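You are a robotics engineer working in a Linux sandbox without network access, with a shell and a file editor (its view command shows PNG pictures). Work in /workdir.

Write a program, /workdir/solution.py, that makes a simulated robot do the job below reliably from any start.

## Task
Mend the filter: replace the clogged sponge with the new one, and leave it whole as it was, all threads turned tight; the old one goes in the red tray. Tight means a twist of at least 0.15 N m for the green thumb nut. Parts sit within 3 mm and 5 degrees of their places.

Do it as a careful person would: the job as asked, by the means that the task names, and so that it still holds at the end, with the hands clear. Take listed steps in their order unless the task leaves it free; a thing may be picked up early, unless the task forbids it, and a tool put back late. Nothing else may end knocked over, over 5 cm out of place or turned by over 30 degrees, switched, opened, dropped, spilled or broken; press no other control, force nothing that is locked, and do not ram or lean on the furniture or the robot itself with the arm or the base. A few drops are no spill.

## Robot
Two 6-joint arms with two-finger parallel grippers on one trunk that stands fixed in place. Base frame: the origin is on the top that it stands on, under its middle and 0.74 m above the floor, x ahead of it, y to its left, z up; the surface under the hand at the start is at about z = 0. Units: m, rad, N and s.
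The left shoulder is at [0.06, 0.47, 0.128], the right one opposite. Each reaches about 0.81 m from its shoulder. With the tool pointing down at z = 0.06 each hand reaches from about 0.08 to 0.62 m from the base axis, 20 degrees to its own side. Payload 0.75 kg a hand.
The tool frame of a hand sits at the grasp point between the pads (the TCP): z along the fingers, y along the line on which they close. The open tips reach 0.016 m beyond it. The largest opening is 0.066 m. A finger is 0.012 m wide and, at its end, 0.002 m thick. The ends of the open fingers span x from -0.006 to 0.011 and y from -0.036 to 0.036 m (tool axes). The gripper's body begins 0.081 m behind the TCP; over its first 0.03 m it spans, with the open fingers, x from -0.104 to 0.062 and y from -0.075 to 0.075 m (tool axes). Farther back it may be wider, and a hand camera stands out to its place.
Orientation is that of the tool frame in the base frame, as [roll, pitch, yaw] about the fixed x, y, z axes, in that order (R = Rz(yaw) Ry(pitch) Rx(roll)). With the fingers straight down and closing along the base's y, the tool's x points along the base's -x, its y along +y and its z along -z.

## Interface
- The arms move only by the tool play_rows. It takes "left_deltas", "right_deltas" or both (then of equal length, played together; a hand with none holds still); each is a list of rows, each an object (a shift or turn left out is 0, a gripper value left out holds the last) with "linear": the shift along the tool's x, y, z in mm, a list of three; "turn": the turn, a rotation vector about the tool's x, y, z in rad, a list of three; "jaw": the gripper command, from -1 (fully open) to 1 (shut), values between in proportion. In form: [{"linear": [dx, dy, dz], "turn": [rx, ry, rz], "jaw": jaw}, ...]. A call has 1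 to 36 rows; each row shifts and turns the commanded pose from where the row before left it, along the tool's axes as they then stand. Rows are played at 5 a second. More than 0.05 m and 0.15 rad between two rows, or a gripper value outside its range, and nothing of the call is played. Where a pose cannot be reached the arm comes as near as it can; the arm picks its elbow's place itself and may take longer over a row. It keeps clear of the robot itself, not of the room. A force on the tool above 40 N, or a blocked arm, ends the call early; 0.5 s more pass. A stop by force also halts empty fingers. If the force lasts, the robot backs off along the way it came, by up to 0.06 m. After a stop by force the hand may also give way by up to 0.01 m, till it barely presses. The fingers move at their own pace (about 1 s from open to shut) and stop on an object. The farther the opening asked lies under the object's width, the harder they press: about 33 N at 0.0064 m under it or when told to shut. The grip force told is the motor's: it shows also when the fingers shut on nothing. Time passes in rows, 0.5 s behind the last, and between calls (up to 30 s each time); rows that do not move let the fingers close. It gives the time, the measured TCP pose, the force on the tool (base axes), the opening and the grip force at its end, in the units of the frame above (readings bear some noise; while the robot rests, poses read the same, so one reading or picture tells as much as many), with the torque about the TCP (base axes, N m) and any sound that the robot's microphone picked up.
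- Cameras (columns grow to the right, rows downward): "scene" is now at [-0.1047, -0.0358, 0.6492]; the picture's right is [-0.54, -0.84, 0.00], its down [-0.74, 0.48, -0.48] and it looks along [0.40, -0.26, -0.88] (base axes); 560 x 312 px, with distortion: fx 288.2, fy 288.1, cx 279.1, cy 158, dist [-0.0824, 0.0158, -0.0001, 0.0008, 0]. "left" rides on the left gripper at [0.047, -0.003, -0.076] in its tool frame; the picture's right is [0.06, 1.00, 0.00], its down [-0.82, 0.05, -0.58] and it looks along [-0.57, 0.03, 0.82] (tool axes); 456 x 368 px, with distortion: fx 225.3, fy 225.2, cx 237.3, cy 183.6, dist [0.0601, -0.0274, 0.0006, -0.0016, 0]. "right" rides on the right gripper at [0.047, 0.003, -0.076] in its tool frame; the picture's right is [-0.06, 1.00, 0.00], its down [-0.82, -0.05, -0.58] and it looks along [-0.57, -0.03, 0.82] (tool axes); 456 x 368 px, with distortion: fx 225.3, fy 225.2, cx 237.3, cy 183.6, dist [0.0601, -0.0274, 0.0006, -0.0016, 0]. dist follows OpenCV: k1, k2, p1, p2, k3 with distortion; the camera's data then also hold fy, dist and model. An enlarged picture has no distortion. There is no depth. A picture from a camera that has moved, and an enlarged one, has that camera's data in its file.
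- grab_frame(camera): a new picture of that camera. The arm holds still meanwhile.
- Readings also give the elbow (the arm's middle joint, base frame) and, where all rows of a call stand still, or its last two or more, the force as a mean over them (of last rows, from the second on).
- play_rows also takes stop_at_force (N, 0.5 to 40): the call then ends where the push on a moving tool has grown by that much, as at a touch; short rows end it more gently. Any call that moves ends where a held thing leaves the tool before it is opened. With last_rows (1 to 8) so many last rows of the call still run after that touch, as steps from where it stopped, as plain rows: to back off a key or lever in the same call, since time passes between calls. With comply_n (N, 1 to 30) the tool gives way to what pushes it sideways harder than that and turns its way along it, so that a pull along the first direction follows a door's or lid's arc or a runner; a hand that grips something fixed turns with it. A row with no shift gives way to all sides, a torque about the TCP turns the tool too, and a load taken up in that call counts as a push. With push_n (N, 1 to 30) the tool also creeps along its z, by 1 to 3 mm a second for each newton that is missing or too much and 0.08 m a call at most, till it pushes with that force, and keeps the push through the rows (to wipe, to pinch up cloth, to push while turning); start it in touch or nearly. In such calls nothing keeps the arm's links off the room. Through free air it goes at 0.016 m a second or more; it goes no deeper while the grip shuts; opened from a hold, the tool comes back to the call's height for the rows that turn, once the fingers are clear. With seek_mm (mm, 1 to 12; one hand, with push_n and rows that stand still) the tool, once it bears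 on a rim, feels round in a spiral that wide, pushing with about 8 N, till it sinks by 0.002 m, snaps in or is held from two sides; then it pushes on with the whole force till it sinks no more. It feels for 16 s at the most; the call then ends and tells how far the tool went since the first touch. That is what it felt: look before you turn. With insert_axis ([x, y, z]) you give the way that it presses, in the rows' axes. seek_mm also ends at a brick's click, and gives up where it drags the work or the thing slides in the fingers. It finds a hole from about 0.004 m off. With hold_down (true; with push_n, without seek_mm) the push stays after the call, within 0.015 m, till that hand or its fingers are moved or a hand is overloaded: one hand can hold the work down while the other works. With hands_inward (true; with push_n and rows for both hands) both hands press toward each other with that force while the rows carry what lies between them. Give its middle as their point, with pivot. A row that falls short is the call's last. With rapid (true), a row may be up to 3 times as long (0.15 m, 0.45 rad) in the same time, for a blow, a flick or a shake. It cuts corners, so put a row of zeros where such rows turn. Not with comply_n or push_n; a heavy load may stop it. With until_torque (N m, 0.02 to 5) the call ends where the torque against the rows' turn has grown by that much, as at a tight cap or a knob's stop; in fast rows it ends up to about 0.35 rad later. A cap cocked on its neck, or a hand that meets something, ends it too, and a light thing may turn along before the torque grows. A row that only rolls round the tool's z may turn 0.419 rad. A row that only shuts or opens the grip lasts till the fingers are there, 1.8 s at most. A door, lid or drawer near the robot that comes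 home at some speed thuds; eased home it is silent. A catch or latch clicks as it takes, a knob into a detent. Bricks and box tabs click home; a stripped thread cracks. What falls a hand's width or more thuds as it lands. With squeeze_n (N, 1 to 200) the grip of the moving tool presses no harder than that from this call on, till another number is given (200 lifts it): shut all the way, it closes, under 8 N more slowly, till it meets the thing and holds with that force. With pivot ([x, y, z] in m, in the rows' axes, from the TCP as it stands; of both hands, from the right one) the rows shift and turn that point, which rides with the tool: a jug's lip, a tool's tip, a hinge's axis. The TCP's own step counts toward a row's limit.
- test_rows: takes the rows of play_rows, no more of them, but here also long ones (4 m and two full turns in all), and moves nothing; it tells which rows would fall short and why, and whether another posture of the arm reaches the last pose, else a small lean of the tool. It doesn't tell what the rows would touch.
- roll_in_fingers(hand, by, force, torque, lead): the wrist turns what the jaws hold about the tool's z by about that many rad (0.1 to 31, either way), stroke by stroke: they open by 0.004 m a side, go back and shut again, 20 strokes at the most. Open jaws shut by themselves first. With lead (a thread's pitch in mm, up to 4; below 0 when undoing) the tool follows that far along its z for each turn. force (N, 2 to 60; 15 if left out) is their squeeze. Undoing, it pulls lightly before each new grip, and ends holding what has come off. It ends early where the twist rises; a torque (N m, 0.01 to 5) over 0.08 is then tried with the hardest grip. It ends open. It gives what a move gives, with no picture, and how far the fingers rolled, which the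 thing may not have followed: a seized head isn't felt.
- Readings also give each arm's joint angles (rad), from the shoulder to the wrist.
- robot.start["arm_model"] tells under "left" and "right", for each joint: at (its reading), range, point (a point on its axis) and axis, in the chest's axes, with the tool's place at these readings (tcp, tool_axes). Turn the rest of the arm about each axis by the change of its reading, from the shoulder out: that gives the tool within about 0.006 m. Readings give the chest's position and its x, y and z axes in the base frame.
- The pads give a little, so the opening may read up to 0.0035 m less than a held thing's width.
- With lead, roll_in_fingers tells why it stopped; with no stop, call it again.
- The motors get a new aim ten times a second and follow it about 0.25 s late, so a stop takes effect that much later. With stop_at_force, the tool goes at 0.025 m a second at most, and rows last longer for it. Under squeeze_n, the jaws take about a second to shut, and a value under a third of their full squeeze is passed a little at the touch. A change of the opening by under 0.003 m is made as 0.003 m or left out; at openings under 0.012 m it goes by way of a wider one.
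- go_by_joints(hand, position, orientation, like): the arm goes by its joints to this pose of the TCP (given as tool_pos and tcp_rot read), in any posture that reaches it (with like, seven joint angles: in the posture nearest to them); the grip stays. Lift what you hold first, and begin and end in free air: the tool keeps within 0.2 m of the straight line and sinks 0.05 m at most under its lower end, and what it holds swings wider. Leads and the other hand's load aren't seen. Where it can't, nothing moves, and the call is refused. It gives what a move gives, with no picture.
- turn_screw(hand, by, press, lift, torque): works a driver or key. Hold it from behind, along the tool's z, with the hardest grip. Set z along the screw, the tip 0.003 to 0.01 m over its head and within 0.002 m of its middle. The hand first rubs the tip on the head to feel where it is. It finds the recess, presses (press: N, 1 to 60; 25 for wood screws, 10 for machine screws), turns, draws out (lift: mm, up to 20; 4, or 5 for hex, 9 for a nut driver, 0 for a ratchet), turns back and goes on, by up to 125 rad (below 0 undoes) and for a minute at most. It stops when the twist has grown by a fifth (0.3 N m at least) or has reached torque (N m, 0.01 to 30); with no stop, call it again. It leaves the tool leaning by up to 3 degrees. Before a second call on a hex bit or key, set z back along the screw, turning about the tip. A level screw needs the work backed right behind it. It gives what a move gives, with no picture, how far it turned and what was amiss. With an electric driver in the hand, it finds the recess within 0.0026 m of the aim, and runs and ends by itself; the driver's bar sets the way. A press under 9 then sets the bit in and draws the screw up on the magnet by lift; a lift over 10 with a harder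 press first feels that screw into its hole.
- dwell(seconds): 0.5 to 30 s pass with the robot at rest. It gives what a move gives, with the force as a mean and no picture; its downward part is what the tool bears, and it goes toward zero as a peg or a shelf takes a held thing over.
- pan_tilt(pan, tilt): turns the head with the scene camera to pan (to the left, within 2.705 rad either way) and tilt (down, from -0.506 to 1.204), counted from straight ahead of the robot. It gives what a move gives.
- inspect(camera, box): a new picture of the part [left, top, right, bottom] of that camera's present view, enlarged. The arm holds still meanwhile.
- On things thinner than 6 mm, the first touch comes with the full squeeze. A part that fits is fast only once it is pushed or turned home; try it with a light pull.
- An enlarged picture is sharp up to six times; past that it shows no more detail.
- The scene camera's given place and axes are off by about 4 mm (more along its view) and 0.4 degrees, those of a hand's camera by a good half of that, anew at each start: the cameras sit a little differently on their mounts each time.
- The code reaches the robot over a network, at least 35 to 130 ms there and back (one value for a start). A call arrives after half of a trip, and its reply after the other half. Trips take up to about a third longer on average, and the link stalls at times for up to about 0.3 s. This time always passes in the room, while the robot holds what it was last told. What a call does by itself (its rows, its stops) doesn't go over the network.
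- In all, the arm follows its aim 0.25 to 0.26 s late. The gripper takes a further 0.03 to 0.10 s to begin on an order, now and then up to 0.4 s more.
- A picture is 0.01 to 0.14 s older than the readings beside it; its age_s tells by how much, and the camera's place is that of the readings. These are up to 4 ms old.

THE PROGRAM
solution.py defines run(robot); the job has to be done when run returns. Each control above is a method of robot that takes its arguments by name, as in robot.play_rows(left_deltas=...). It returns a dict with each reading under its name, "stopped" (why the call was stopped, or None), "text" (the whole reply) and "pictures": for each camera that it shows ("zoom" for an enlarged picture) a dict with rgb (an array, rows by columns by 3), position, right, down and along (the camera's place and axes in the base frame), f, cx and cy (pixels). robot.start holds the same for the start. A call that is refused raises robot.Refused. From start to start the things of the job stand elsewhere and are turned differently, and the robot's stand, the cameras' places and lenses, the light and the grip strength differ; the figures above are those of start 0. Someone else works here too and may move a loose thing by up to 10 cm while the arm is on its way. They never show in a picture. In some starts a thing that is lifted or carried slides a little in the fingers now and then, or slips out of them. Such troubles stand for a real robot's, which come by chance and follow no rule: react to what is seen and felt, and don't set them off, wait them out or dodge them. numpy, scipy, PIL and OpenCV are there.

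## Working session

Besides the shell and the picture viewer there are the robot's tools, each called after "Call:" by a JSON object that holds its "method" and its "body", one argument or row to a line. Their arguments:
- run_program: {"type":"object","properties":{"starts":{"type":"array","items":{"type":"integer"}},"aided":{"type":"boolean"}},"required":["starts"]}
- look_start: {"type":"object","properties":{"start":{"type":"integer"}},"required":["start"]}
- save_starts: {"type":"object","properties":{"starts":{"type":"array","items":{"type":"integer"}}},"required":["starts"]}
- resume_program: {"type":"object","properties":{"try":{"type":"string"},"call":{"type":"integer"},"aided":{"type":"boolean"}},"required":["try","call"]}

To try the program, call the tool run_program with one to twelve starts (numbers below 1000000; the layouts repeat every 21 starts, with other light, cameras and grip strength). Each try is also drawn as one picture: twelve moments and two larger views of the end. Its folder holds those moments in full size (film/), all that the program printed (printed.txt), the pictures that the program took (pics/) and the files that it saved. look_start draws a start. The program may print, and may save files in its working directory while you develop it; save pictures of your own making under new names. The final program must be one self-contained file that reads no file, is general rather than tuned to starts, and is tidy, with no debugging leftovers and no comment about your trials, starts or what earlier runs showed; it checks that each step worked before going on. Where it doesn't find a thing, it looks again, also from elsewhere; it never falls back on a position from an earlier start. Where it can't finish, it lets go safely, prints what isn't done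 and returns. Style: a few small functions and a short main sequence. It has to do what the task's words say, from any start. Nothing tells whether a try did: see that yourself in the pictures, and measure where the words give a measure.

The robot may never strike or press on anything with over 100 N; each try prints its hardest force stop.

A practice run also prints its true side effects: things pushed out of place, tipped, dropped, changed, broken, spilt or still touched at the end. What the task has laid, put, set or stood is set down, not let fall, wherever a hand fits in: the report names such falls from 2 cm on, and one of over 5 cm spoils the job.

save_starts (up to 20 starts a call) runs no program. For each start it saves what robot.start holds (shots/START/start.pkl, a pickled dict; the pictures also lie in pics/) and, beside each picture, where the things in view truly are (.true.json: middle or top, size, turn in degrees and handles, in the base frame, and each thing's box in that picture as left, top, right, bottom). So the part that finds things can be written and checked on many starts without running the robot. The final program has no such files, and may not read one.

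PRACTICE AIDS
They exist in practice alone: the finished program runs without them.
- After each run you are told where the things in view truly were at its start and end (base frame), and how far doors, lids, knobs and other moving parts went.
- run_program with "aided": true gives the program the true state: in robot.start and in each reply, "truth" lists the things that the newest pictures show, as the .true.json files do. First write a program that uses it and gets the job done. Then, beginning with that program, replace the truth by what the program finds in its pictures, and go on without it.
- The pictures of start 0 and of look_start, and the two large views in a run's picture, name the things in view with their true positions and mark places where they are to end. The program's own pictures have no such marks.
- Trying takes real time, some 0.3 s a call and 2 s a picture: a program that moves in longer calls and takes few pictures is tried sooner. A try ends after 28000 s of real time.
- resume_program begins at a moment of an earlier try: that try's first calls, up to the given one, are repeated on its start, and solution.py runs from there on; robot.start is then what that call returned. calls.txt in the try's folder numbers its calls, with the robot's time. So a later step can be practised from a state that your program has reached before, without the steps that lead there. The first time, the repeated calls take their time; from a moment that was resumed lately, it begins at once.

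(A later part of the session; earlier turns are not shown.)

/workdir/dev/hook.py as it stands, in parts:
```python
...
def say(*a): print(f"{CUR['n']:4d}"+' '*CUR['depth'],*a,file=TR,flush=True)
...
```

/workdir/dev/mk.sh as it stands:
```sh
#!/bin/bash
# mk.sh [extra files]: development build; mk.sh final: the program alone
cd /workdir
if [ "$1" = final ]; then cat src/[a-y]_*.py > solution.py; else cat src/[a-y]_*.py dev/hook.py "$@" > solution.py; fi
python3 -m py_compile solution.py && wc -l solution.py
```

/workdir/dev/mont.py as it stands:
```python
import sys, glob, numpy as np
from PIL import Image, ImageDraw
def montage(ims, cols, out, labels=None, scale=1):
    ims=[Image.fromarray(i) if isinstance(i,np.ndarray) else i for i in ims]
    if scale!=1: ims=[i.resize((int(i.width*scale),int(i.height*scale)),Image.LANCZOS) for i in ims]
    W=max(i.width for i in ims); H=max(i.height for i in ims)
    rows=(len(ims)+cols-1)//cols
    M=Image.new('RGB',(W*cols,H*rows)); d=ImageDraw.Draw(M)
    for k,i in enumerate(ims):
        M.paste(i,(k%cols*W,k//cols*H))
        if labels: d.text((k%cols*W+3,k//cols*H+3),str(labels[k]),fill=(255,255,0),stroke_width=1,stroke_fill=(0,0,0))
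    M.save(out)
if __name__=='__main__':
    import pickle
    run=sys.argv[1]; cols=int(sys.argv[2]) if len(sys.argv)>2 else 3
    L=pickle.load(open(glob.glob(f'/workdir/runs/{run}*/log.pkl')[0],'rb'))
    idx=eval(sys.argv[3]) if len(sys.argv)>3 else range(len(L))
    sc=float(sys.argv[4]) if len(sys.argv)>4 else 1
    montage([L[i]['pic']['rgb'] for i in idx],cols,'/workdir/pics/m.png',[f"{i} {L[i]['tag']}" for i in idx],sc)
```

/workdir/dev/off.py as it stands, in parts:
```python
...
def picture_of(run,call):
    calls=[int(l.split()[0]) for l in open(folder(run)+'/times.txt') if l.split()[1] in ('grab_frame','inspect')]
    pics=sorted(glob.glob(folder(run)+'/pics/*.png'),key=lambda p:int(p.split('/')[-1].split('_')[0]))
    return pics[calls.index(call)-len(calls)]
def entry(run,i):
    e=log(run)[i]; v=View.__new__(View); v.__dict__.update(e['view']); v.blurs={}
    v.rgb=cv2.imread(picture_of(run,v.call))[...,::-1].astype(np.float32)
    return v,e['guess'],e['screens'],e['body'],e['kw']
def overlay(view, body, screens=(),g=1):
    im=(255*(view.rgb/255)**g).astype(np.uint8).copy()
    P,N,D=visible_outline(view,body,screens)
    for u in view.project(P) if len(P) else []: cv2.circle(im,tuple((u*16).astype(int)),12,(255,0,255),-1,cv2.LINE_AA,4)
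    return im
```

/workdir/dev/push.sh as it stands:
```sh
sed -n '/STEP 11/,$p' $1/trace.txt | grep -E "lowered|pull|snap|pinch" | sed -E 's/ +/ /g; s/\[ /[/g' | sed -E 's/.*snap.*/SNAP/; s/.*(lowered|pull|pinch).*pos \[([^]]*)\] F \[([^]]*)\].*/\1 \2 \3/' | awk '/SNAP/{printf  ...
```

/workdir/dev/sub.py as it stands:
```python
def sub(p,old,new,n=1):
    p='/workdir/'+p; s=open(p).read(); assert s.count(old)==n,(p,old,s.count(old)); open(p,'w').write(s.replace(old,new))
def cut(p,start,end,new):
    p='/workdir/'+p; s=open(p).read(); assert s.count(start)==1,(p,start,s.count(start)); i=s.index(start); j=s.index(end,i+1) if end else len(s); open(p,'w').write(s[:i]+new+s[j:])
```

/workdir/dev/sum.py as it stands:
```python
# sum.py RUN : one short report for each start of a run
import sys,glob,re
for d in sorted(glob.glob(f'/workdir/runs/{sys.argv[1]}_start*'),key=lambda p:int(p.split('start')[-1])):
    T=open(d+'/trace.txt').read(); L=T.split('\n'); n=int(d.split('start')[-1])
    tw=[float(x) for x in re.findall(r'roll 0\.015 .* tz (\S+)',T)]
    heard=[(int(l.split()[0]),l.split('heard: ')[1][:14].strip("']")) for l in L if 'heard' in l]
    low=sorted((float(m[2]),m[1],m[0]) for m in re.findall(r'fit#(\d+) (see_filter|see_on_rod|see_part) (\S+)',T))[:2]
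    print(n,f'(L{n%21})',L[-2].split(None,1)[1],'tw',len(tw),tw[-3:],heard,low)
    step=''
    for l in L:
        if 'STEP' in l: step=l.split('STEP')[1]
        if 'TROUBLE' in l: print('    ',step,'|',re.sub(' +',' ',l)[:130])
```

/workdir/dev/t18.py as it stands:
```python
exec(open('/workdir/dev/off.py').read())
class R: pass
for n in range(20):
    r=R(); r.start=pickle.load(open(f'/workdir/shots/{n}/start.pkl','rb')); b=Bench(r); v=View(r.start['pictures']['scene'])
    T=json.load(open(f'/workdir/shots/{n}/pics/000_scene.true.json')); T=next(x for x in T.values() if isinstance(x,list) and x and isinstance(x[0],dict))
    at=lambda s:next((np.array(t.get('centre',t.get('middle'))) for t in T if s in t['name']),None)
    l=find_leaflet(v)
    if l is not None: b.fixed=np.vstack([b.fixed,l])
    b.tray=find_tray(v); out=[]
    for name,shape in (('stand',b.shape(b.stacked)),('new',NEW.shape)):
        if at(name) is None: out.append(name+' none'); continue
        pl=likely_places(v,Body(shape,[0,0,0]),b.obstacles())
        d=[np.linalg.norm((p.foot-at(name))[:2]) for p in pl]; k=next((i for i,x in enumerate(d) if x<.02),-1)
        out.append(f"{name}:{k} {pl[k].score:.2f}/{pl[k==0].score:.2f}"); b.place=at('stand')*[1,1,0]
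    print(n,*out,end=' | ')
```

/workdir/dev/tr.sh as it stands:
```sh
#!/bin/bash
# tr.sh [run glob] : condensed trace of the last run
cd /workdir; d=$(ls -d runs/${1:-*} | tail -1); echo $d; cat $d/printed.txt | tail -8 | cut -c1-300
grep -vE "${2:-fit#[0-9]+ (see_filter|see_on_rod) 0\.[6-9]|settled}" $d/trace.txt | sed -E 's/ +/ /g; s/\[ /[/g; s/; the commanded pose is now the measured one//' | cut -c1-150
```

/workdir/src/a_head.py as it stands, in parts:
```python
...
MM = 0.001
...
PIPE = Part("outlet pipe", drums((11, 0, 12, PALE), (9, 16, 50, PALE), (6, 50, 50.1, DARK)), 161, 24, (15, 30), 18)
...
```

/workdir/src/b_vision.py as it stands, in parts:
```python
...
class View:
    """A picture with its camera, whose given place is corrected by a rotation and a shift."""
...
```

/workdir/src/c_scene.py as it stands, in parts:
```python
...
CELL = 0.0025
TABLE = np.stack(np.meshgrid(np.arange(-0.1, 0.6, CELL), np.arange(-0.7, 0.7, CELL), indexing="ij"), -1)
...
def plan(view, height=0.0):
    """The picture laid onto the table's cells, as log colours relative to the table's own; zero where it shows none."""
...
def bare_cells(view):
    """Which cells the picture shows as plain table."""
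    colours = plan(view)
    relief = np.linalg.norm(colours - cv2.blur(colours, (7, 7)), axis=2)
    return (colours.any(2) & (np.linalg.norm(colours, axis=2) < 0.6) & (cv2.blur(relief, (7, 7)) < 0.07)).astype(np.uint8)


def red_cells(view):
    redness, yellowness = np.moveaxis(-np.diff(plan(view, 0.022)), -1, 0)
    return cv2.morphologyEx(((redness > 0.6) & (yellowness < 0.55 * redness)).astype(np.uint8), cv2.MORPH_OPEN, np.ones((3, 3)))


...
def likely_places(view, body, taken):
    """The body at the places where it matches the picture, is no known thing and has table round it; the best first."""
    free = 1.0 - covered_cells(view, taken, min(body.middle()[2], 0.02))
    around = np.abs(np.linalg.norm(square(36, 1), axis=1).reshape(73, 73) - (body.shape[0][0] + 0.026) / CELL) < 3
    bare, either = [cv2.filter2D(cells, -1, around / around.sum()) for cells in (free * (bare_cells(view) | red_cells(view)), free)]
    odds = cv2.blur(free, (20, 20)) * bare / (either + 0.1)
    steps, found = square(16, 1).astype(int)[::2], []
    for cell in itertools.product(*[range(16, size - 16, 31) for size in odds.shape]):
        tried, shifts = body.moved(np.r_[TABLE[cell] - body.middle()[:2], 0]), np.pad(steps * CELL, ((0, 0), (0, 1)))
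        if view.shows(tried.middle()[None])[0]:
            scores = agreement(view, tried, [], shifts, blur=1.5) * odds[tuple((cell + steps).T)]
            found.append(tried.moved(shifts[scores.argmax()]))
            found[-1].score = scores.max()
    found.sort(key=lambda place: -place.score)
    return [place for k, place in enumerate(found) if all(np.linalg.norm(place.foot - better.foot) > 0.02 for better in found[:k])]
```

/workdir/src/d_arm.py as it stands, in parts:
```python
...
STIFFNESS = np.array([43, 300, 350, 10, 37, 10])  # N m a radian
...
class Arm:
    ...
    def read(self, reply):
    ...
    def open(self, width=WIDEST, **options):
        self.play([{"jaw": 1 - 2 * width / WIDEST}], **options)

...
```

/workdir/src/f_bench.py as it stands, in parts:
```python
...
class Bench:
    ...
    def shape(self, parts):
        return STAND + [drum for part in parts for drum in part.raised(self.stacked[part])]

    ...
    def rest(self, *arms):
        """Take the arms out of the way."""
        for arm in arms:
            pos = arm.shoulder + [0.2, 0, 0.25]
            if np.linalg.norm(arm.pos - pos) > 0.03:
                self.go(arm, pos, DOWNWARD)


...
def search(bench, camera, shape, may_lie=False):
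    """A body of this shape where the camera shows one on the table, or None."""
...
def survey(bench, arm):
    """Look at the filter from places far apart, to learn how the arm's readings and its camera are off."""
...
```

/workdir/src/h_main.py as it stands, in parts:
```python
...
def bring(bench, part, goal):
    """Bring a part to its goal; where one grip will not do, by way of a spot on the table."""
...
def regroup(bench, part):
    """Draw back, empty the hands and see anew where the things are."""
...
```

```bash
cd /workdir; dev/tr.sh 039_start11 'fit#.*(search 0\.[0-6]|see_filter|see_on_rod)|pull |bear|learnt' | sed -n '/SLIP/,$p' | cut -c1-130 | head -48
```

```text
 85 SLIP at 0.030628150760838014
 87 >> [170.2 -141.2 238.4] [0.9, 1.7, 1.0] 0.066 0.1 1 ['heard: thud']
 89 lift right outlet pipe t=164/290
 91 !!TROUBLE lift the outlet pipe is not seen in the fingers
 91 regroup outlet pipe t=165/299
 103 find_part outlet pipe t=190/342
 106 fit#37 search 0.73 moved [-24.1 10.6 -1. ] lean [-57.3 0.5] foot [-74.4 -624.6 10.4]
 110 take outlet pipe t=195/359
 113 fit#107 best_fit 0.53 moved [-5.5 2.7 0.6] lean [-57.2 0.8] foot [-80. -622.1 10.4]
 113 TRUTH filsta[165, -152, 86]y-142t0 outpip[68, -46, 10]y-128t93
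 115 fit#108 best_fit 0.61 moved [-0.7 0.8 -0.2] lean [-57.3 -0.4] foot [-80.6 -620.7 11.5]
 115 TRUTH filsta[165, -152, 86]y-142t0 outpip[68, -46, 10]y-128t93
 119 settled [-0.6 0.7 0.2]
 120 !!TROUBLE pinch the fingers did not close on the outlet pipe
 120 regroup outlet pipe t=221/370
 128 find_part outlet pipe t=236/384
 135 take outlet pipe t=241/398
 138 fit#192 best_fit 0.39 moved [-5.9 -2.6 -0.2] lean [-57.2 -2.9] foot [-80.5 -624.8 10.8]
 138 !!TROUBLE see_part the outlet pipe is not seen where it was
 138 regroup outlet pipe t=258/404
 146 find_part outlet pipe t=271/417
 150 fit#217 search 0.71 moved [-15.5 -19.2 3.1] lean [57.3 0. ] foot [-125.2 -654.2 12.9]
 153 take outlet pipe t=276/431
 155 fit#276 best_fit 0.58 moved [-1.4 -5.5 0.4] lean [57.3 -0.9] foot [-126.5 -659.3 10.9]
 155 TRUTH filsta[165, -152, 86]y-142t0 outpip[68, -46, 10]y-128t93
 157 fit#277 best_fit 0.59 moved [-1.7 -0.6 -0.4] lean [57.2 -2.9] foot [-128.2 -658.9 9.9]
 157 TRUTH filsta[165, -152, 86]y-142t0 outpip[68, -46, 10]y-128t93
 159 settled [0.7 0.4 -0.5]
 160 !!TROUBLE pinch the fingers did not close on the outlet pipe
 160 regroup outlet pipe t=297/439
 167 find_part outlet pipe t=309/451
 174 take outlet pipe t=314/465
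 177 fit#361 best_fit 0.50 moved [-7.1 5.5 2.6] lean [-57.3 -0.6] foot [-81.6 -618.9 13.1]
 177 !!TROUBLE see_part the outlet pipe is not seen where it was
 177 regroup outlet pipe t=331/471
 185 find_part outlet pipe t=345/484
 192 take outlet pipe t=350/497
 194 fit#445 best_fit 0.53 moved [-1. -2.7 -0.8] lean [57.2 -3.7] foot [-126.1 -656. 10.1]
 194 TRUTH filsta[165, -152, 86]y-142t0 outpip[68, -46, 10]y-128t93
 196 fit#446 best_fit 0.48 moved [1.1 -3.2 -0.4] lean [57. -5.2] foot [-124.9 -658.5 11.3]
 196 !!TROUBLE see_part the outlet pipe is not seen where it was
 196 regroup outlet pipe t=366/502
 203 find_part outlet pipe t=377/514
 206 fit#451 search 0.72 moved [-15.6 -18.2 4.4] lean [57.2 0. ] foot [-125.2 -653.2 14.3]
 210 take outlet pipe t=382/527
 212 fit#530 best_fit 0.62 moved [-0.9 -4.7 -1. ] lean [57.1 0.2] foot [-126. -658. 7.7]
 212 TRUTH filsta[165, -152, 86]y-142t0 outpip[68, -46, 10]y-128t93
 214 fit#531 best_fit 0.71 moved [0.5 -4. -0.7] lean [56.4 -0.9] foot [-125.2 -661.5 7.5]
```

```bash
cd /workdir; python3 - <<'EOF'
exec(open('/workdir/dev/off.py').read())
a=cv2.imread(picture_of('039_11',105)); ims=[a]
for i in (37,108):
    v,g,s,b,kw=entry('039_11',i); ims.append(overlay(v,b,s,.8)[...,::-1])
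cv2.imwrite('pics/m.png',np.hstack([cv2.resize(x,(int(x.shape[1]*340/x.shape[0]),340)) for x in ims]))
EOF
```

```text
(no output)
```

View /workdir/pics/m.png

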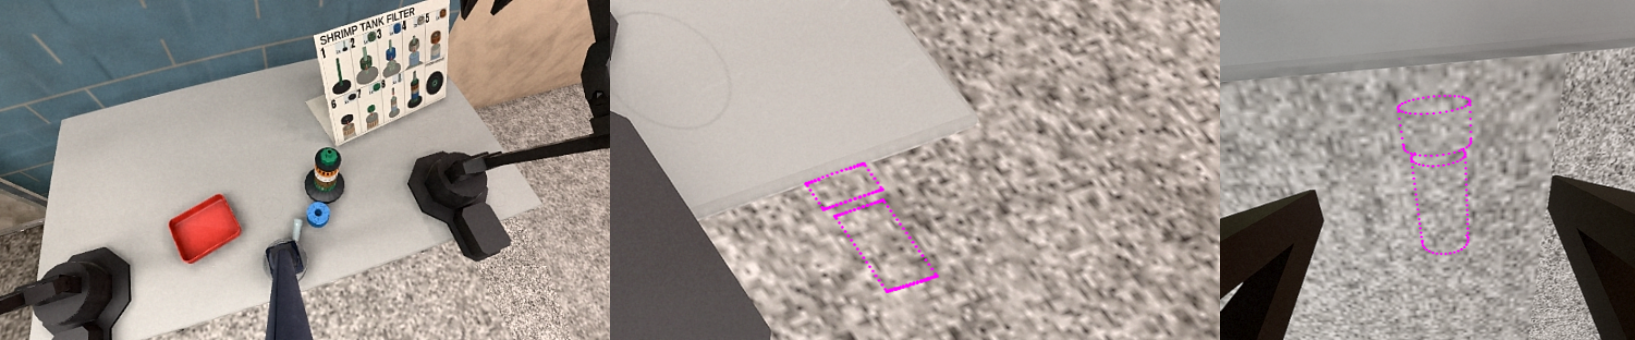

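```bash
cd /workdir; python3 - <<'EOF'
exec(open('/workdir/dev/sub.py').read())
sub('src/c_scene.py','''def red_cells(''','''def table_cells(view):
    """Which cells lie within the outline of the table."""
    outlines = cv2.findContours(bare_cells(view), cv2.RETR_EXTERNAL, cv2.CHAIN_APPROX_SIMPLE)[0]
    wide = [outline for outline in outlines if cv2.contourArea(outline) * CELL ** 2 > 0.003]
    cells = np.zeros(TABLE.shape[:2], np.uint8)
    return cv2.fillConvexPoly(cells, cv2.convexHull(np.vstack(wide)), 1) if wide else cells


def red_cells(''')
sub('src/c_scene.py','''odds = cv2.blur(free, (20, 20)) * bare''','''odds = table_cells(view) * cv2.blur(free, (20, 20)) * bare''')
EOF
python3 dev/t18.py; python3 - <<'EOF'
exec(open('/workdir/dev/off.py').read())
ims=[]
for n in range(0,20,2):
    s=pickle.load(open(f'/workdir/shots/{n}/start.pkl','rb')); v=View(s['pictures']['scene'])
    im=np.clip(128+150*plan(v),0,255).astype(np.uint8); c=cv2.findContours(table_cells(v),cv2.RETR_EXTERNAL,cv2.CHAIN_APPROX_SIMPLE)[0]; im=np.ascontiguousarray(im); cv2.drawContours(im,c,-1,(255,0,255),2); ims.append(cv2.resize(im[::-1,::-1,::-1],None,fx=.55,fy=.55))
cv2.imwrite('/workdir/pics/m.png',np.vstack([np.hstack(ims[:5]),np.hstack(ims[5:])]))
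EOF
```

```text
0 stand:0 0.45/0.18 new:0 0.62/0.14 | 1 stand:0 0.53/0.21 new:0 0.68/0.18 | 2 stand:0 0.53/0.22 new:0 0.69/0.17 | 3 stand:0 0.55/0.26 new:0 0.71/0.14 | 4 stand:0 0.45/0.22 new:0 0.49/0.16 | 5 stand:0 0.45/0.23 new:0 0.72/0.18 | 6 stand:0 0.55/0.24 new:0 0.69/0.18 | 7 stand:0 0.49/0.22 new:0 0.70/0.19 | 8 stand:0 0.53/0.24 new:0 0.68/0.21 | 9 stand:0 0.57/0.23 new:0 0.69/0.16 | 10 stand:0 0.45/0.21 new:-1 0.00/0.19 | 11 stand:0 0.46/0.22 new:0 0.58/0.18 | 12 stand:0 0.54/0.27 new:0 0.26/0.19 | 13 stand:0 0.54/0.21 new:0 0.69/0.15 | 14 stand:0 0.47/0.18 new:0 0.52/0.16 | 15 stand:0 0.50/0.21 new:0 0.65/0.17 | 16 stand:0 0.52/0.23 new:0 0.70/0.16 | 17 stand:0 0.55/0.22 new:0 0.67/0.28 | 18 stand:0 0.54/0.25 new:0 0.61/0.16 | 19 stand:0 0.55/0.22 new:0 0.61/0.19 | 
```

View /workdir/pics/m.png

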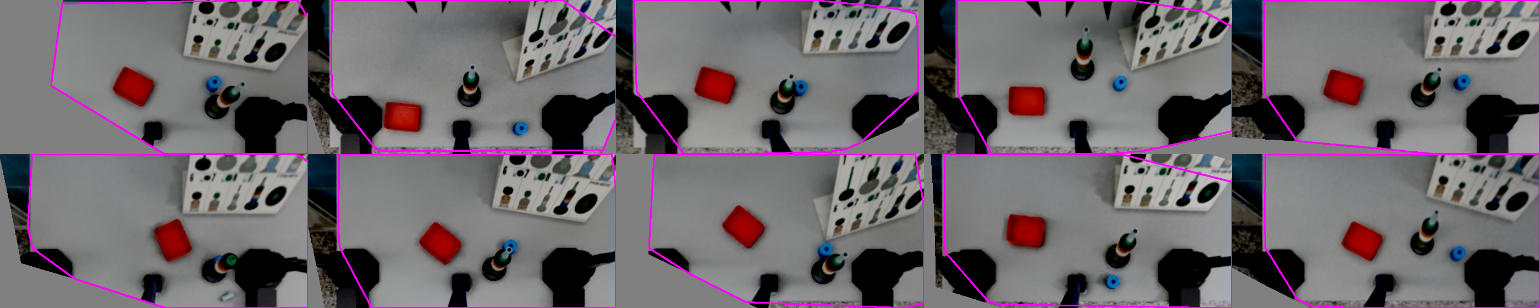

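```bash
cd /workdir; dev/mk.sh
```

```text
1563 solution.py
```

Call:
{"method": "run_program", "body": {
  "starts": [20,21,24,28,32,36,40,26]
}}

```text
start 20: the program ran to its end; ended at 1088 s after 688 calls; force stops 0; side effects: none; picture: runs/040_start20/film.png
truly, at the start (base frame, m): filter stand middle [0.171, 0.017, 0.086], turned -121.0 degrees; green gravel basket middle [0.171, 0.017, 0.033], turned -121.0 degrees; new sponge middle [0.16, -0.272, 0.018], turned -73.0 degrees; white ring basket middle [0.171, 0.017, 0.094], turned -121.0 degrees; orange carbon basket middle [0.171, 0.017, 0.12], turned -121.0 degrees; filter cover middle [0.171, 0.017, 0.138], turned -121.0 degrees; green thumb nut middle [0.171, 0.017, 0.15], turned -121.0 degrees; outlet pipe middle [0.171, 0.017, 0.186], turned -121.0 degrees; clogged sponge middle [0.171, 0.017, 0.063], turned -121.0 degrees; tower scrap top [0.03, 0.234, 0.004], turned -83.0 degrees; leaflet middle [0.396, -0.307, 0.133], turned -89.0 degrees; red tray middle [0.03, 0.234, 0.015], turned -83.0 degrees
truly, at the end (base frame, m): filter stand middle [0.168, 0.027, 0.086], turned -137.0 degrees; green gravel basket middle [0.168, 0.027, 0.033], turned -137.0 degrees; new sponge middle [0.168, 0.026, 0.063], turned 163.0 degrees; white ring basket middle [0.168, 0.027, 0.094], turned -122.0 degrees; orange carbon basket middle [0.168, 0.027, 0.12], turned -156.0 degrees; filter cover middle [0.168, 0.027, 0.138], turned -168.0 degrees; green thumb nut middle [0.168, 0.027, 0.15], turned 115.0 degrees; outlet pipe middle [0.168, 0.027, 0.186], turned -104.0 degrees; clogged sponge middle [0.029, 0.232, 0.022], turned -144.0 degrees; tower scrap top [0.03, 0.234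, 0.004], turned -83.0 degrees; leaflet middle [0.396, -0.307, 0.133], turned -89.0 degrees
Mishap: the cover is not seen where it was.
Mishap: the outlet pipe does not snap on.

start 21: the program ran to its end; ended at 1077 s after 685 calls; force stops 0; side effects: none; picture: runs/040_start21/film.png
truly, at the start (base frame, m): filter stand middle [0.117, -0.283, 0.086], turned -38.0 degrees; green gravel basket middle [0.117, -0.283, 0.033], turned -38.0 degrees; new sponge middle [0.217, -0.265, 0.018], turned -81.0 degrees; white ring basket middle [0.117, -0.283, 0.094], turned -38.0 degrees; orange carbon basket middle [0.117, -0.283, 0.12], turned -38.0 degrees; filter cover middle [0.117, -0.283, 0.138], turned -38.0 degrees; green thumb nut middle [0.117, -0.283, 0.15], turned -38.0 degrees; outlet pipe middle [0.117, -0.283, 0.186], turned -38.0 degrees; clogged sponge middle [0.117, -0.283, 0.063], turned -38.0 degrees; tower scrap top [0.202, 0.089, 0.004], turned -117.0 degrees; leaflet middle [0.413, -0.356, 0.133], turned -99.0 degrees
truly, at the end (base frame, m): filter stand middle [0.109, -0.295, 0.086], turned -60.0 degrees; green gravel basket middle [0.109, -0.295, 0.033], turned -60.0 degrees; new sponge middle [0.109, -0.295, 0.063], turned -81.0 degrees; white ring basket middle [0.109, -0.296, 0.094], turned -54.0 degrees; orange carbon basket middle [0.109, -0.295, 0.12], turned -59.0 degrees; filter cover middle [0.109, -0.294, 0.138], turned -59.0 degrees; green thumb nut middle [0.109, -0.295, 0.15], turned -169.0 degrees; outlet pipe middle [0.109, -0.295, 0.186], turned -88.0 degrees; clogged sponge middle [0.198, 0.097, 0.022], turned -103.0 degrees; tower scrap top [0.202, 0.089, 0.004], turned -117.0 degrees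; leaflet middle [0.413, -0.356, 0.133], turned -99.0 degrees
Mishap: the new sponge is not seen in the fingers.
Mishap: the new sponge is not seen where it was.
Mishap: the new sponge is not seen straight on the rod.

start 24: the program ran to its end; ended at 1120 s after 692 calls; force stops 0; side effects: none; picture: runs/040_start24/film.png
truly, at the start (base frame, m): filter stand middle [0.205, 0.025, 0.086], turned -84.0 degrees; green gravel basket middle [0.205, 0.025, 0.033], turned -84.0 degrees; new sponge middle [0.13, -0.238, 0.018], turned -82.0 degrees; white ring basket middle [0.205, 0.025, 0.094], turned -84.0 degrees; orange carbon basket middle [0.205, 0.025, 0.12], turned -84.0 degrees; filter cover middle [0.205, 0.025, 0.138], turned -84.0 degrees; green thumb nut middle [0.205, 0.025, 0.15], turned -84.0 degrees; outlet pipe middle [0.205, 0.025, 0.186], turned -84.0 degrees; clogged sponge middle [0.205, 0.025, 0.063], turned -84.0 degrees; tower scrap top [0.186, 0.25, 0.004], turned -106.0 degrees; red tray middle [0.186, 0.25, 0.015], turned -106.0 degrees; leaflet middle [0.395, -0.314, 0.133], turned -89.0 degrees
truly, at the end (base frame, m): filter stand middle [0.199, 0.035, 0.086], turned -100.0 degrees; green gravel basket middle [0.199, 0.035, 0.033], turned -99.0 degrees; new sponge middle [0.199, 0.034, 0.063], turned 4.0 degrees; white ring basket middle [0.199, 0.035, 0.094], turned -95.0 degrees; orange carbon basket middle [0.198, 0.035, 0.12], turned -24.0 degrees; filter cover middle [0.198, 0.035, 0.138], turned 23.0 degrees; green thumb nut middle [0.199, 0.035, 0.15], turned 141.0 degrees; outlet pipe middle [0.199, 0.035, 0.186], turned -50.0 degrees; clogged sponge middle [0.187, 0.26, 0.022], turned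 -108.0 degrees; tower scrap top [0.186, 0.25, 0.004], turned -106.0 degrees; leaflet middle [0.395, -0.314, 0.133], turned -89.0 degrees; red tray middle [0.186, 0.25, 0.015], turned -106.0 degrees
Mishap: the left hand did not get to its place.

start 28: the program ran to its end; ended at 1137 s after 739 calls; force stops 0; side effects: none; picture: runs/040_start28/film.png
truly, at the start (base frame, m): filter stand middle [0.132, -0.065, 0.086], turned -106.0 degrees; green gravel basket middle [0.132, -0.065, 0.033], turned -106.0 degrees; new sponge middle [0.038, -0.131, 0.018], turned -116.0 degrees; white ring basket middle [0.132, -0.065, 0.094], turned -106.0 degrees; orange carbon basket middle [0.132, -0.065, 0.12], turned -106.0 degrees; filter cover middle [0.132, -0.065, 0.138], turned -106.0 degrees; green thumb nut middle [0.132, -0.065, 0.15], turned -106.0 degrees; outlet pipe middle [0.132, -0.065, 0.186], turned -106.0 degrees; clogged sponge middle [0.132, -0.065, 0.063], turned -106.0 degrees; tower scrap top [0.173, 0.167, 0.004], turned -117.0 degrees; leaflet middle [0.367, -0.357, 0.133], turned -104.0 degrees; red tray middle [0.173, 0.167, 0.015], turned -117.0 degrees
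truly, at the end (base frame, m): filter stand middle [0.132, -0.059, 0.086], turned -109.0 degrees; green gravel basket middle [0.132, -0.059, 0.033], turned -109.0 degrees; new sponge middle [0.132, -0.059, 0.063], turned 50.0 degrees; white ring basket middle [0.132, -0.058, 0.094], turned -116.0 degrees; orange carbon basket middle [0.131, -0.059, 0.12], turned -126.0 degrees; filter cover middle [0.131, -0.059, 0.138], turned -102.0 degrees; green thumb nut middle [0.132, -0.059, 0.15], turned 139.0 degrees; outlet pipe middle [0.132, -0.059, 0.186], turned -76.0 degrees; clogged sponge middle [0.179, 0.161, 0.022], turned -156.0 degrees; tower scrap top [0.173, 0.167, 0.004], turned -117.0 degrees; leaflet middle [0.367, -0.357, 0.133], turned -104.0 degrees
Mishap: the outlet pipe does not snap on.
Mishap: the outlet pipe is not seen straight on the rod.

start 32: the program ran to its end; ended at 947 s after 599 calls; force stops 0; side effects: none; picture: runs/040_start32/film.png
truly, at the start (base frame, m): filter stand middle [0.171, -0.148, 0.086], turned -150.0 degrees; green gravel basket middle [0.171, -0.148, 0.033], turned -150.0 degrees; new sponge middle [0.087, -0.107, 0.018], turned -118.0 degrees; white ring basket middle [0.171, -0.148, 0.094], turned -150.0 degrees; orange carbon basket middle [0.171, -0.148, 0.12], turned -150.0 degrees; filter cover middle [0.171, -0.148, 0.138], turned -150.0 degrees; green thumb nut middle [0.171, -0.148, 0.15], turned -150.0 degrees; outlet pipe middle [0.171, -0.148, 0.186], turned -150.0 degrees; clogged sponge middle [0.171, -0.148, 0.063], turned -150.0 degrees; tower scrap top [0.136, 0.169, 0.004], turned -74.0 degrees; leaflet middle [0.401, -0.412, 0.133], turned -79.0 degrees
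truly, at the end (base frame, m): filter stand middle [0.169, -0.163, 0.086], turned 157.0 degrees; green gravel basket middle [0.169, -0.163, 0.033], turned 157.0 degrees; new sponge middle [0.169, -0.163, 0.063], turned 118.0 degrees; white ring basket middle [0.169, -0.163, 0.094], turned 149.0 degrees; orange carbon basket middle [0.169, -0.163, 0.12], turned 151.0 degrees; filter cover middle [0.17, -0.163, 0.138], turned 152.0 degrees; green thumb nut middle [0.169, -0.163, 0.15], turned 31.0 degrees; outlet pipe middle [0.169, -0.163, 0.186], turned -131.0 degrees; clogged sponge middle [0.148, 0.169, 0.022], turned 66.0 degrees; tower scrap top [0.136, 0.169, 0.004], turned -74.0 degrees; leaflet middle [0.401, -0.412, 0.133], turned -79.0 degrees

start 36: the program ran to its end; ended at 995 s after 611 calls; force stops 0; side effects: none; picture: runs/040_start36/film.png
truly, at the start (base frame, m): filter stand middle [0.119, 0.091, 0.086], turned -92.0 degrees; green gravel basket middle [0.119, 0.091, 0.033], turned -92.0 degrees; new sponge middle [0.175, -0.221, 0.018], turned -84.0 degrees; white ring basket middle [0.119, 0.091, 0.094], turned -92.0 degrees; orange carbon basket middle [0.119, 0.091, 0.12], turned -92.0 degrees; filter cover middle [0.119, 0.091, 0.138], turned -92.0 degrees; green thumb nut middle [0.119, 0.091, 0.15], turned -92.0 degrees; outlet pipe middle [0.119, 0.091, 0.186], turned -92.0 degrees; clogged sponge middle [0.119, 0.091, 0.063], turned -92.0 degrees; tower scrap top [0.11, 0.289, 0.004], turned -86.0 degrees; leaflet middle [0.44, -0.303, 0.133], turned -86.0 degrees; red tray middle [0.11, 0.289, 0.015], turned -86.0 degrees
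truly, at the end (base frame, m): filter stand middle [0.118, 0.098, 0.086], turned -105.0 degrees; green gravel basket middle [0.117, 0.098, 0.033], turned -105.0 degrees; new sponge middle [0.117, 0.098, 0.063], turned -168.0 degrees; white ring basket middle [0.118, 0.097, 0.094], turned -103.0 degrees; orange carbon basket middle [0.118, 0.097, 0.12], turned -104.0 degrees; filter cover middle [0.118, 0.098, 0.138], turned -105.0 degrees; green thumb nut middle [0.118, 0.098, 0.15], turned 138.0 degrees; outlet pipe middle [0.118, 0.098, 0.186], turned -164.0 degrees; clogged sponge middle [0.113, 0.29, 0.022], turned -76.0 degrees; tower scrap top [0.11, 0.289, 0.004], turned -86.0 degrees; leaflet middle [0.44, -0.303, 0.133], turned -86.0 degrees; red tray middle [0.11, 0.289, 0.015], turned -86.0 degrees

start 40: the program ran to its end; ended at 1187 s after 741 calls; force stops 0; side effects: none; picture: runs/040_start40/film.png
truly, at the start (base frame, m): filter stand middle [0.133, -0.083, 0.086], turned -83.0 degrees; green gravel basket middle [0.133, -0.083, 0.033], turned -83.0 degrees; new sponge middle [0.134, -0.329, 0.018], turned -73.0 degrees; white ring basket middle [0.133, -0.083, 0.094], turned -83.0 degrees; orange carbon basket middle [0.133, -0.083, 0.12], turned -83.0 degrees; filter cover middle [0.133, -0.083, 0.138], turned -83.0 degrees; green thumb nut middle [0.133, -0.083, 0.15], turned -83.0 degrees; outlet pipe middle [0.133, -0.083, 0.186], turned -83.0 degrees; clogged sponge middle [0.133, -0.083, 0.063], turned -83.0 degrees; tower scrap top [0.041, 0.182, 0.004], turned -121.0 degrees; leaflet middle [0.41, -0.421, 0.133], turned -89.0 degrees
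truly, at the end (base frame, m): filter stand middle [0.132, -0.097, 0.086], turned -110.0 degrees; green gravel basket middle [0.133, -0.097, 0.033], turned -111.0 degrees; new sponge middle [0.132, -0.097, 0.063], turned 146.0 degrees; white ring basket middle [0.132, -0.097, 0.094], turned -114.0 degrees; orange carbon basket middle [0.132, -0.098, 0.12], turned -113.0 degrees; filter cover middle [0.132, -0.098, 0.138], turned -112.0 degrees; green thumb nut middle [0.132, -0.097, 0.15], turned 135.0 degrees; outlet pipe middle [0.132, -0.097, 0.186], turned -76.0 degrees; clogged sponge middle [0.045, 0.184, 0.022], turned -156.0 degrees; tower scrap top [0.041, 0.182, 0.004], turned -121.0 degrees; leaflet middle [0.41, -0.421, 0.133], turned -89.0 degrees
Mishap: the outlet pipe is not seen straight on the rod.
Mishap: the outlet pipe does not snap on.

start 26: the program ran to its end; ended at 1069 s after 683 calls; force stops 0; side effects: none; picture: runs/040_start26/film.png
truly, at the start (base frame, m): filter stand middle [0.133, -0.005, 0.086], turned -73.0 degrees; green gravel basket middle [0.133, -0.005, 0.033], turned -73.0 degrees; new sponge middle [0.04, -0.18, 0.018], turned -112.0 degrees; white ring basket middle [0.133, -0.005, 0.094], turned -73.0 degrees; orange carbon basket middle [0.133, -0.005, 0.12], turned -73.0 degrees; filter cover middle [0.133, -0.005, 0.138], turned -73.0 degrees; green thumb nut middle [0.133, -0.005, 0.15], turned -73.0 degrees; outlet pipe middle [0.133, -0.005, 0.186], turned -73.0 degrees; clogged sponge middle [0.133, -0.005, 0.063], turned -73.0 degrees; tower scrap top [0.07, 0.197, 0.004], turned -60.0 degrees; leaflet middle [0.396, -0.32, 0.133], turned -75.0 degrees; red tray middle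 [0.07, 0.197, 0.015], turned -60.0 degrees
truly, at the end (base frame, m): filter stand middle [0.131, -0.008, 0.086], turned -97.0 degrees; green gravel basket middle [0.132, -0.008, 0.033], turned -98.0 degrees; new sponge middle [0.131, -0.008, 0.063], turned 7.0 degrees; white ring basket middle [0.132, -0.008, 0.094], turned 180.0 degrees; orange carbon basket middle [0.13, -0.008, 0.12], turned -162.0 degrees; filter cover middle [0.131, -0.008, 0.138], turned -144.0 degrees; green thumb nut middle [0.131, -0.008, 0.15], turned 149.0 degrees; outlet pipe middle [0.131, -0.008, 0.186], turned -33.0 degrees; clogged sponge middle [0.068, 0.199, 0.022], turned 138.0 degrees; tower scrap top [0.07, 0.197, 0.004], turned -60.0 degrees; leaflet middle [0.396, -0.32, 0.133], turned -75.0 degrees
```

```bash
cd /workdir; python3 dev/sum.py 040 | cut -c1-220; for s in 20 28 40 21 26; do echo == $s; dev/push.sh runs/040_start$s | grep lowered | cut -c1-330; done
```

```text
20 (L20) END t=1088/1357 tw 9 [0.3, 0.31, 0.33] [(71, 'pop'), (677, 'snap')] [(0.36, 'see_on_rod', '172'), (0.59, 'see_filter', '253')]
      9 cover rod |  419 !!TROUBLE see_part the cover is not seen where it was
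      11 outlet pipe rod |  634 !!TROUBLE slip_on the outlet pipe does not snap on
21 (L0) END t=1076/1355 tw 27 [0.32, 0.36, 0.37] [(68, 'pop'), (356, 'thud'), (672, 'snap')] [(0.15, 'see_on_rod', '149'), (0.17, 'see_on_rod', '166')]
      6 new sponge rod |  314 !!TROUBLE lift the new sponge is not seen in the fingers
      6 new sponge rod |  328 !!TROUBLE see_part the new sponge is not seen where it was
      6 new sponge rod |  360 !!TROUBLE see_seat the new sponge is not seen straight on the rod
24 (L3) END t=1120/1454 tw 22 [0.26, 0.32, 0.31] [(62, 'pop'), (681, 'snap')] [(0.25, 'see_on_rod', '170'), (0.54, 'see_filter', '128')]
      6 new sponge rod |  317 !!TROUBLE settle the left hand did not get to its place
26 (L5) END t=1069/1460 tw 18 [0.29, 0.33, 0.31] [(59, 'pop'), (672, 'snap')] [(0.52, 'see_filter', '162'), (0.53, 'see_filter', '163')]
28 (L7) END t=1137/1598 tw 15 [0.28, 0.32, 0.31] [(64, 'pop'), (661, 'snap'), (703, 'pop'), (727, 'snap')] [(0.56, 'see_filter', '107'), (0.56, 'see_filter', '387')]
      11 outlet pipe rod |  617 !!TROUBLE slip_on the outlet pipe does not snap on
      11 outlet pipe rod |  668 !!TROUBLE see_seat the outlet pipe is not seen straight on the rod
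32 (L11) END t=947/1246 tw 5 [0.26, 0.31, 0.33] [(67, 'pop'), (583, 'snap')] [(0.56, 'see_filter', '40'), (0.57, 'see_filter', '91')]
36 (L15) END t=995/1376 tw 20 [0.29, 0.34, 0.31] [(76, 'pop'), (601, 'snap')] [(0.52, 'see_on_rod', '56'), (0.6, 'see_filter', '78')]
40 (L19) END t=1187/1585 tw 16 [0.29, 0.32, 0.32] [(64, 'pop'), (618, 'snap'), (661, 'pop'), (729, 'snap')] [(0.52, 'see_filter', '337'), (0.53, 'see_filter', '361')]
      11 outlet pipe rod |  624 !!TROUBLE see_seat the outlet pipe is not seen straight on the rod
      11 outlet pipe rod |  691 !!TROUBLE slip_on the outlet pipe does not snap on
== 20
lowered 198.2: (0.0 0.0 0.0|-2 9) (0.0 -0.1 -0.1|-3 13) (0.1 1.0 -0.1|-2 14) (-0.1 2.2 -0.9|-4 16) (0.0 2.7 -1.6|-3 21) (0.0 2.7 -1.8|-5 26) (-0.2 3.5 -6.1|-0 29) (0.0 1.9 -5.7|10 20) (0.5 -4.6 -3.8|6 10) (0.3 -5.3 -3.5|6 -1) SNAP 
lowered 32.1: (0.0 0.0 0.0|2 14) (1.8 -2.2 0.7|-2 2) (1.8 -1.9 0.6|-4 5) 
lowered 201.0: (0.0 0.0 0.0|-1 3) (-0.2 0.2 -3.2|-7 11) (-0.1 0.0 -3.4|-11 17) (-0.1 0.0 -3.5|-11 19) (-0.1 0.7 -3.4|-12 21) SNAP (-0.5 1.8 -4.1|-9 24) (-0.6 1.9 -4.0|-3 11) (-0.5 1.5 -4.2|-2 6) 
== 28
lowered 198.4: (0.0 0.0 0.0|3 4) (-0.4 0.4 -1.1|6 11) (-0.3 0.5 -1.2|8 16) (-0.4 0.3 -1.2|10 19) (-0.7 -0.9 -1.5|10 20) (-1.0 -1.5 -2.7|13 26) (-1.0 -2.3 -4.3|13 29) (-0.9 -1.6 -4.6|4 22) (-0.5 -1.2 -4.4|-6 13) (0.4 3.5 -2.6|-5 2) SNAP 
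lowered 32.7: (0.0 0.0 0.0|-2 15) (0.3 2.1 0.3|-0 1) (0.4 1.5 -0.1|1 6) 
lowered 198.4: (0.0 0.0 0.0|3 3) (0.1 -0.1 -1.0|2 9) (-0.1 -0.2 -1.1|5 15) (-0.4 -0.2 -1.5|12 21) (-0.3 -1.0 -2.3|7 20) SNAP (-0.6 -1.4 -2.8|11 24) (-0.2 -1.5 -3.1|4 15) (0.0 -1.4 -3.1|-2 12) (-0.1 -1.2 -3.1|-7 -3) (-0.4 -1.3 -3.3|-1 7) 
lowered 196.2: (0.0 0.0 0.0|-4 4) (-0.1 -0.1 -0.1|3 14) (-0.1 -0.1 -0.1|1 12) (-0.2 0.0 -0.1|2 12) (-0.1 0.0 0.0|-2 12) (-0.1 0.0 -0.2|3 19) (0.0 -0.1 -0.1|-1 11) (-0.1 -0.1 -0.2|2 17) (-0.2 -0.2 -0.1|2 19) SNAP (-0.7 -0.4 -1.3|9 24) (-0.5 -0.5 -1.3|3 14) (-0.4 -0.5 -1.3|-3 2) (-0.4 -0.4 -1.3|-4 6) 
== 40
lowered 196.3: (0.0 0.0 0.0|1 7) (0.1 0.1 -0.2|3 15) (0.1 0.2 -0.2|2 9) (0.2 0.1 -0.2|3 11) (0.4 -1.0 -0.5|2 13) (0.3 -1.5 -0.9|6 15) (-0.2 -2.1 -1.2|4 16) SNAP (0.1 -2.7 -2.0|8 25) (0.1 -2.4 -2.1|-4 24) (0.2 -2.2 -2.1|-7 19) (0.2 0.8 -1.2|-7 7) 
lowered 197.4: (0.0 0.0 0.0|2 3) (-0.3 -0.2 -1.4|6 10) (-0.3 -0.2 -1.5|5 13) (-0.5 -0.6 -1.7|8 18) (-0.6 -2.0 -3.3|11 24) (-0.7 -2.5 -4.1|11 27) (-0.5 -2.3 -4.3|6 29) (-0.5 -2.0 -4.5|-2 26) (0.3 1.2 -3.3|-5 12) (0.7 4.4 -1.5|-6 6) (0.9 4.7 1.5|-6 -4) (0.1 0.1 0.3|-6 -4) (0.1 -0.9 -0.1|-5 0) SNAP 
lowered 32.3: (0.0 0.0 0.0|-2 15) (0.7 2.1 0.2|-1 2) (1.0 1.9 0.1|4 6) 
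lowered 197.7: (0.0 0.0 0.0|2 4) (-0.3 0.0 -0.8|7 12) (-0.2 0.0 -0.9|4 14) (-0.3 -0.6 -1.8|6 20) SNAP (-0.6 -1.2 -2.7|8 20) (-0.5 -1.1 -2.9|10 25) (-0.3 0.0 -3.4|8 18) (-0.4 0.1 -3.4|2 7) 
== 21
lowered 198.4: (0.0 0.0 0.0|1 4) (0.3 -0.4 -0.1|4 8) (-0.4 -1.0 -0.5|4 11) (-0.6 -1.1 -0.6|5 14) SNAP (-0.9 -2.2 -0.8|4 9) (-1.2 -2.7 -1.0|6 24) (-1.0 -2.2 -1.2|2 19) (-0.6 -1.1 -1.5|-2 10) (-0.7 -1.0 -1.5|-5 5) 
== 26
lowered 199.5: (0.0 0.0 0.0|5 8) (0.0 -0.1 -0.1|4 12) (0.0 -0.2 -0.1|3 12) (0.0 -0.3 -0.1|7 16) (0.1 -0.4 -0.1|8 20) SNAP (-0.2 -1.7 -0.5|12 26) (-0.3 -1.9 -0.5|3 12) (-0.4 -1.8 -0.5|2 8) 
```

```bash
cd /workdir; for s in 28 40; do grep -B2 "not seen straight" runs/040_start$s/trace.txt | sed -E 's/ +/ /g' | cut -c1-130; done; sed -n '/STEP 6/,/STEP 7/p' runs/040_start21/trace.txt | grep -vE "search 0\.[0-5]|settled" | sed -E 's/ +/ /g; s/\[ /[/g' | cut -c1-135 | head -48
cat > dev/x9.py <<'EOF'
# pull the pipe off and push it on again with several grips
STOP=1
CONFIGS=[(24,0,37,18),(8,15,37,22),(24,15,75,18),(8,0,37,22),(24,15,37,18)]
def persist(bench,part,goal):
    for arm, other in itertools.permutations(bench.arms):
        bench.rest(other); survey(bench, arm)
    for k in range(ROUNDS*len(CONFIGS)):
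        h,lean,k5,w=CONFIGS[k%len(CONFIGS)]; PIPE.pinch,PIPE.leans,PIPE.width=h*MM,(lean,15,30),w*MM; STIFFNESS[4]=k5
        say('#### CONFIG',h,lean,k5); CUR['verbose']=True
        try:
            if k and CUR.get('bad'): regroup(bench,PIPE)
            CUR['bad']=False; bring(bench,PIPE,rod); say('#### GOOD')
        except Trouble as e: say('#### BAD',e); CUR['bad']=True
ROUNDS=2
EOF
cat > dev/t21.py <<'EOF'
import sys,glob,re,numpy as np,collections
rows=collections.defaultdict(list)
for d in sorted(glob.glob(f'/workdir/runs/{sys.argv[1]}_start*')):
    for c in open(d+'/trace.txt').read().split('#### CONFIG ')[1:]:
        cfg=c.split('\n')[0]; end=re.search(r'#### (GOOD|BAD.*)',c); end=end[1][:40] if end else '?'
        if 'slip_on' not in c or 'lowered' not in c.split('slip_on')[1]: rows[cfg].append(f"{d[-7:]} {end}"); continue
        t=c.split('slip_on')[1].split('lowered')[1]; num=lambda s:np.array([float(x) for x in s.split()])
        P=[(num(a),num(b)) for a,b in re.findall(r'pos \[([^]]*)\] F \[([^]]*)\]',t)]
        n=len(re.findall(r'pos \[',t.split('snap')[0])); i=min(n,len(P)-1) if 'heard: snap' in t else int(np.argmax([f[2] for p,f in P]))
        tilt=re.findall(r'outpip\[[^]]*\]y\S+t(\d+)',t); lean=re.findall(r'see_on_rod (\S+) .*lean \[([^]]*)\]',t)
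        rows[cfg].append(f"{d[-7:]} {end} drift {np.round(P[i][0]-P[0][0],1)} F {P[i][1][2]:.0f} tilt {tilt[-1:]} seen {[(a,round(float(np.linalg.norm(num(b))),1)) for a,b in lean[-1:]]}")
for k,v in rows.items(): print(k); [print('   ',x) for x in v]
EOF
dev/mk.sh dev/x9.py
```

```text
 668 fit#301 see_filter 0.70 moved [-0.4 -1. 0.6] lean [-0.3 -1.3] foot [127.6 -58.9 0.6]
 668 fit#302 see_on_rod 0.91 moved [ 0.1 0.3 -0.9] lean [-1.3 -3.9] foot [127.2 -61. 162.2]
 668 !!TROUBLE see_seat the outlet pipe is not seen straight on the rod
 624 fit#249 see_filter 0.70 moved [ 0.2 0.3 -2.1] lean [-0.4 -1.1] foot [132.1 -95.7 -2.3]
 624 fit#250 see_on_rod 0.97 moved [-0.3 -1.1 5.1] lean [-1. -4.] foot [130.9 -98.4 160.8]
 624 !!TROUBLE see_seat the outlet pipe is not seen straight on the rod
 305 ==== STEP 6 new sponge rod
 305 take new sponge t=515/674
 307 fit#132 best_fit 1.00 moved [-6.6 -9.6 -1.3] lean [0.8 -0.1] foot [217.4 -270.8 -1.3]
 309 fit#133 best_fit 0.96 moved [0.5 -0.4 -0.8] lean [0.8 0.4] foot [217.5 -271.4 -0.8]
 311 >> [206.5 -264.2 32.4] [0.1, 2.5, 0.4] 0.0512 0.1 1 ['row 1: the held thing left the tool']
 312 pinch 0.0512 0.1 pos [216.9 -266.8 33.5] F [0.4 3.1 0.8] tz -0.05
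 312 lift right new sponge t=529/683
 314 fit#134 best_fit 0.23 moved [1.8 1.1 5.4] lean [1.4 -1.2] foot [219. -271.7 71.9]
 314 fit#135 best_fit 0.09 moved [0.9 0.9 -2.1] lean [-2.6 -2.5] foot [219.9 -271.3 56.5]
 314 fit#136 best_fit 0.23 moved [-1.9 0.7 -2.9] lean [1.5 -1.1] foot [215.2 -272.3 71.7]
 314 fit#137 best_fit 0.10 moved [0.9 1.2 5.9] lean [-1.8 -3.7] foot [219.7 -270.3 56.5]
 314 load [20.2 0. 27.7] [-40.5 -0. ] 0.0512 0.1
 314 !!TROUBLE lift the new sponge is not seen in the fingers
 314 regroup new sponge t=532/686
 319 fit#139 search 0.60 moved [2.1 -5.6 -5.4] lean [-0.2 -0. ] foot [125. -280.5 -5.4]
 319 set_down right [-25. -130. 0.] 0.175 t=540/694
 322 fit#140 best_fit 0.29 moved [1.9 -7.4 -6.1] lean [-3.8 0.3] foot [-17.8 -139.7 59.4]
 322 fit#141 best_fit 0.33 moved [3.3 -7.4 1.4] lean [-3.5 1.1] foot [-16.5 -140.1 59. ]
 322 fit#142 best_fit 0.30 moved [2. -5.9 4.5] lean [-1.9 3.9] foot [-18.5 -139.8 78.1]
 322 fit#143 best_fit 0.25 moved [-8.2 7.6 2.4] lean [3.8 -0.9] foot [-31.4 -124.2 52. ]
 322 load [20.2 0. 27.7] [-40.5 -0. ] 0.0512 0.1
 325 lowered [0.6 -0.3 -1.2] pos [-29.9 -131.2 32.6] F [-1. 0.8 2.5] tz -0.09
 328 fit#144 best_fit 0.03 moved [19.4 11. 1. ] lean [0.1 0. ] foot [-5.6 -119. 1. ]
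 328 !!TROUBLE see_part the new sponge is not seen where it was
 328 regroup new sponge t=561/705
 334 find_part new sponge t=572/714
 337 fit#147 search 0.86 moved [-0.8 -0. -4.9] lean [-0.5 0.1] foot [221.9 -260.1 -4.9]
 337 fit#148 search 0.87 moved [-0.8 -0. -4.9] lean [-0.5 0.1] foot [221.9 -260.1 -4.9]
 338 fit#149 see_on_rod 0.15 moved [-0.5 -0.9 -0.3] lean [-0.9 0.1] foot [124.4 -281.3 72.7]
 338 take new sponge t=576/718
 341 fit#150 best_fit 1.00 moved [-3. -9.9 -1.6] lean [-0.2 -0.3] foot [218.8 -269.8 -1.6]
 343 fit#151 best_fit 0.91 moved [-0.8 -0.1 -0.9] lean [-0.1 -0.6] foot [218.1 -269.7 -0.9]
 345 >> [224.3 -266.4 38.4] [2.1, 0.6, -1.6] 0.0498 1.4 1 ['row 1: the held thing left the tool']
 346 pinch 0.051 1.0 pos [219.2 -274.6 32.5] F [-1.1 -1.9 -0.8] tz -0.02
 346 lift right new sponge t=595/729
 348 fit#152 best_fit 0.81 moved [-0.9 1.7 -0.2] lean [-0.3 -1.3] foot [213.7 -269.8 64.2]
 348 load [18.5 -0.6 29.6] [-39.5 1.1] 0.051 1.2
 348 slip_on right [124.5 -280.4 46. ] 3.49 t=598/732
 350 fit#153 best_fit 0.86 moved [-0.9 0.5 0.5] lean [-0.3 -0.5] foot [124.2 -281.8 207.9]
 350 load [17.7 -1.4 29.7] [-39.5 1.2] 0.0509 0.6
 350 fit#154 see_filter 0.77 moved [-1.4 -3.2 2.8] lean [-0.3 -0.6] foot [123.6 -282.5 2.8]
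 350 fit#155 see_filter 0.80 moved [1.1 0.4 1. ] lean [-0.4 -0.7] foot [124.8 -282. 3.8]
 353 fit#156 best_fit 0.81 moved [-0.1 0.1 -0.1] lean [-0.4 -0.7] foot [123.7 -283.9 193.5]
 353 load [17.7 -1.6 29.8] [-39.5 1.2] 0.0509 0.7
 353 fit#157 see_filter 0.70 moved [3. 0.5 0.2] lean [0.1 -0.2] foot [127. -282.4 0.2]
 353 fit#158 see_filter 0.66 moved [1. 0.4 -1. ] lean [0.2 -0.1] foot [127.8 -282. -0.8]
 356 >> [126.6 -271.2 81.9] [1.0, 0.3, 2.7] 0.0511 0.2 27 ['heard: thud']
 357 lowered [-3.3 -0.2 -2. ] pos [132.3 -280.6 68. ] F [0.3 -0.3 2.9] tz -0.03
1577 solution.py
```

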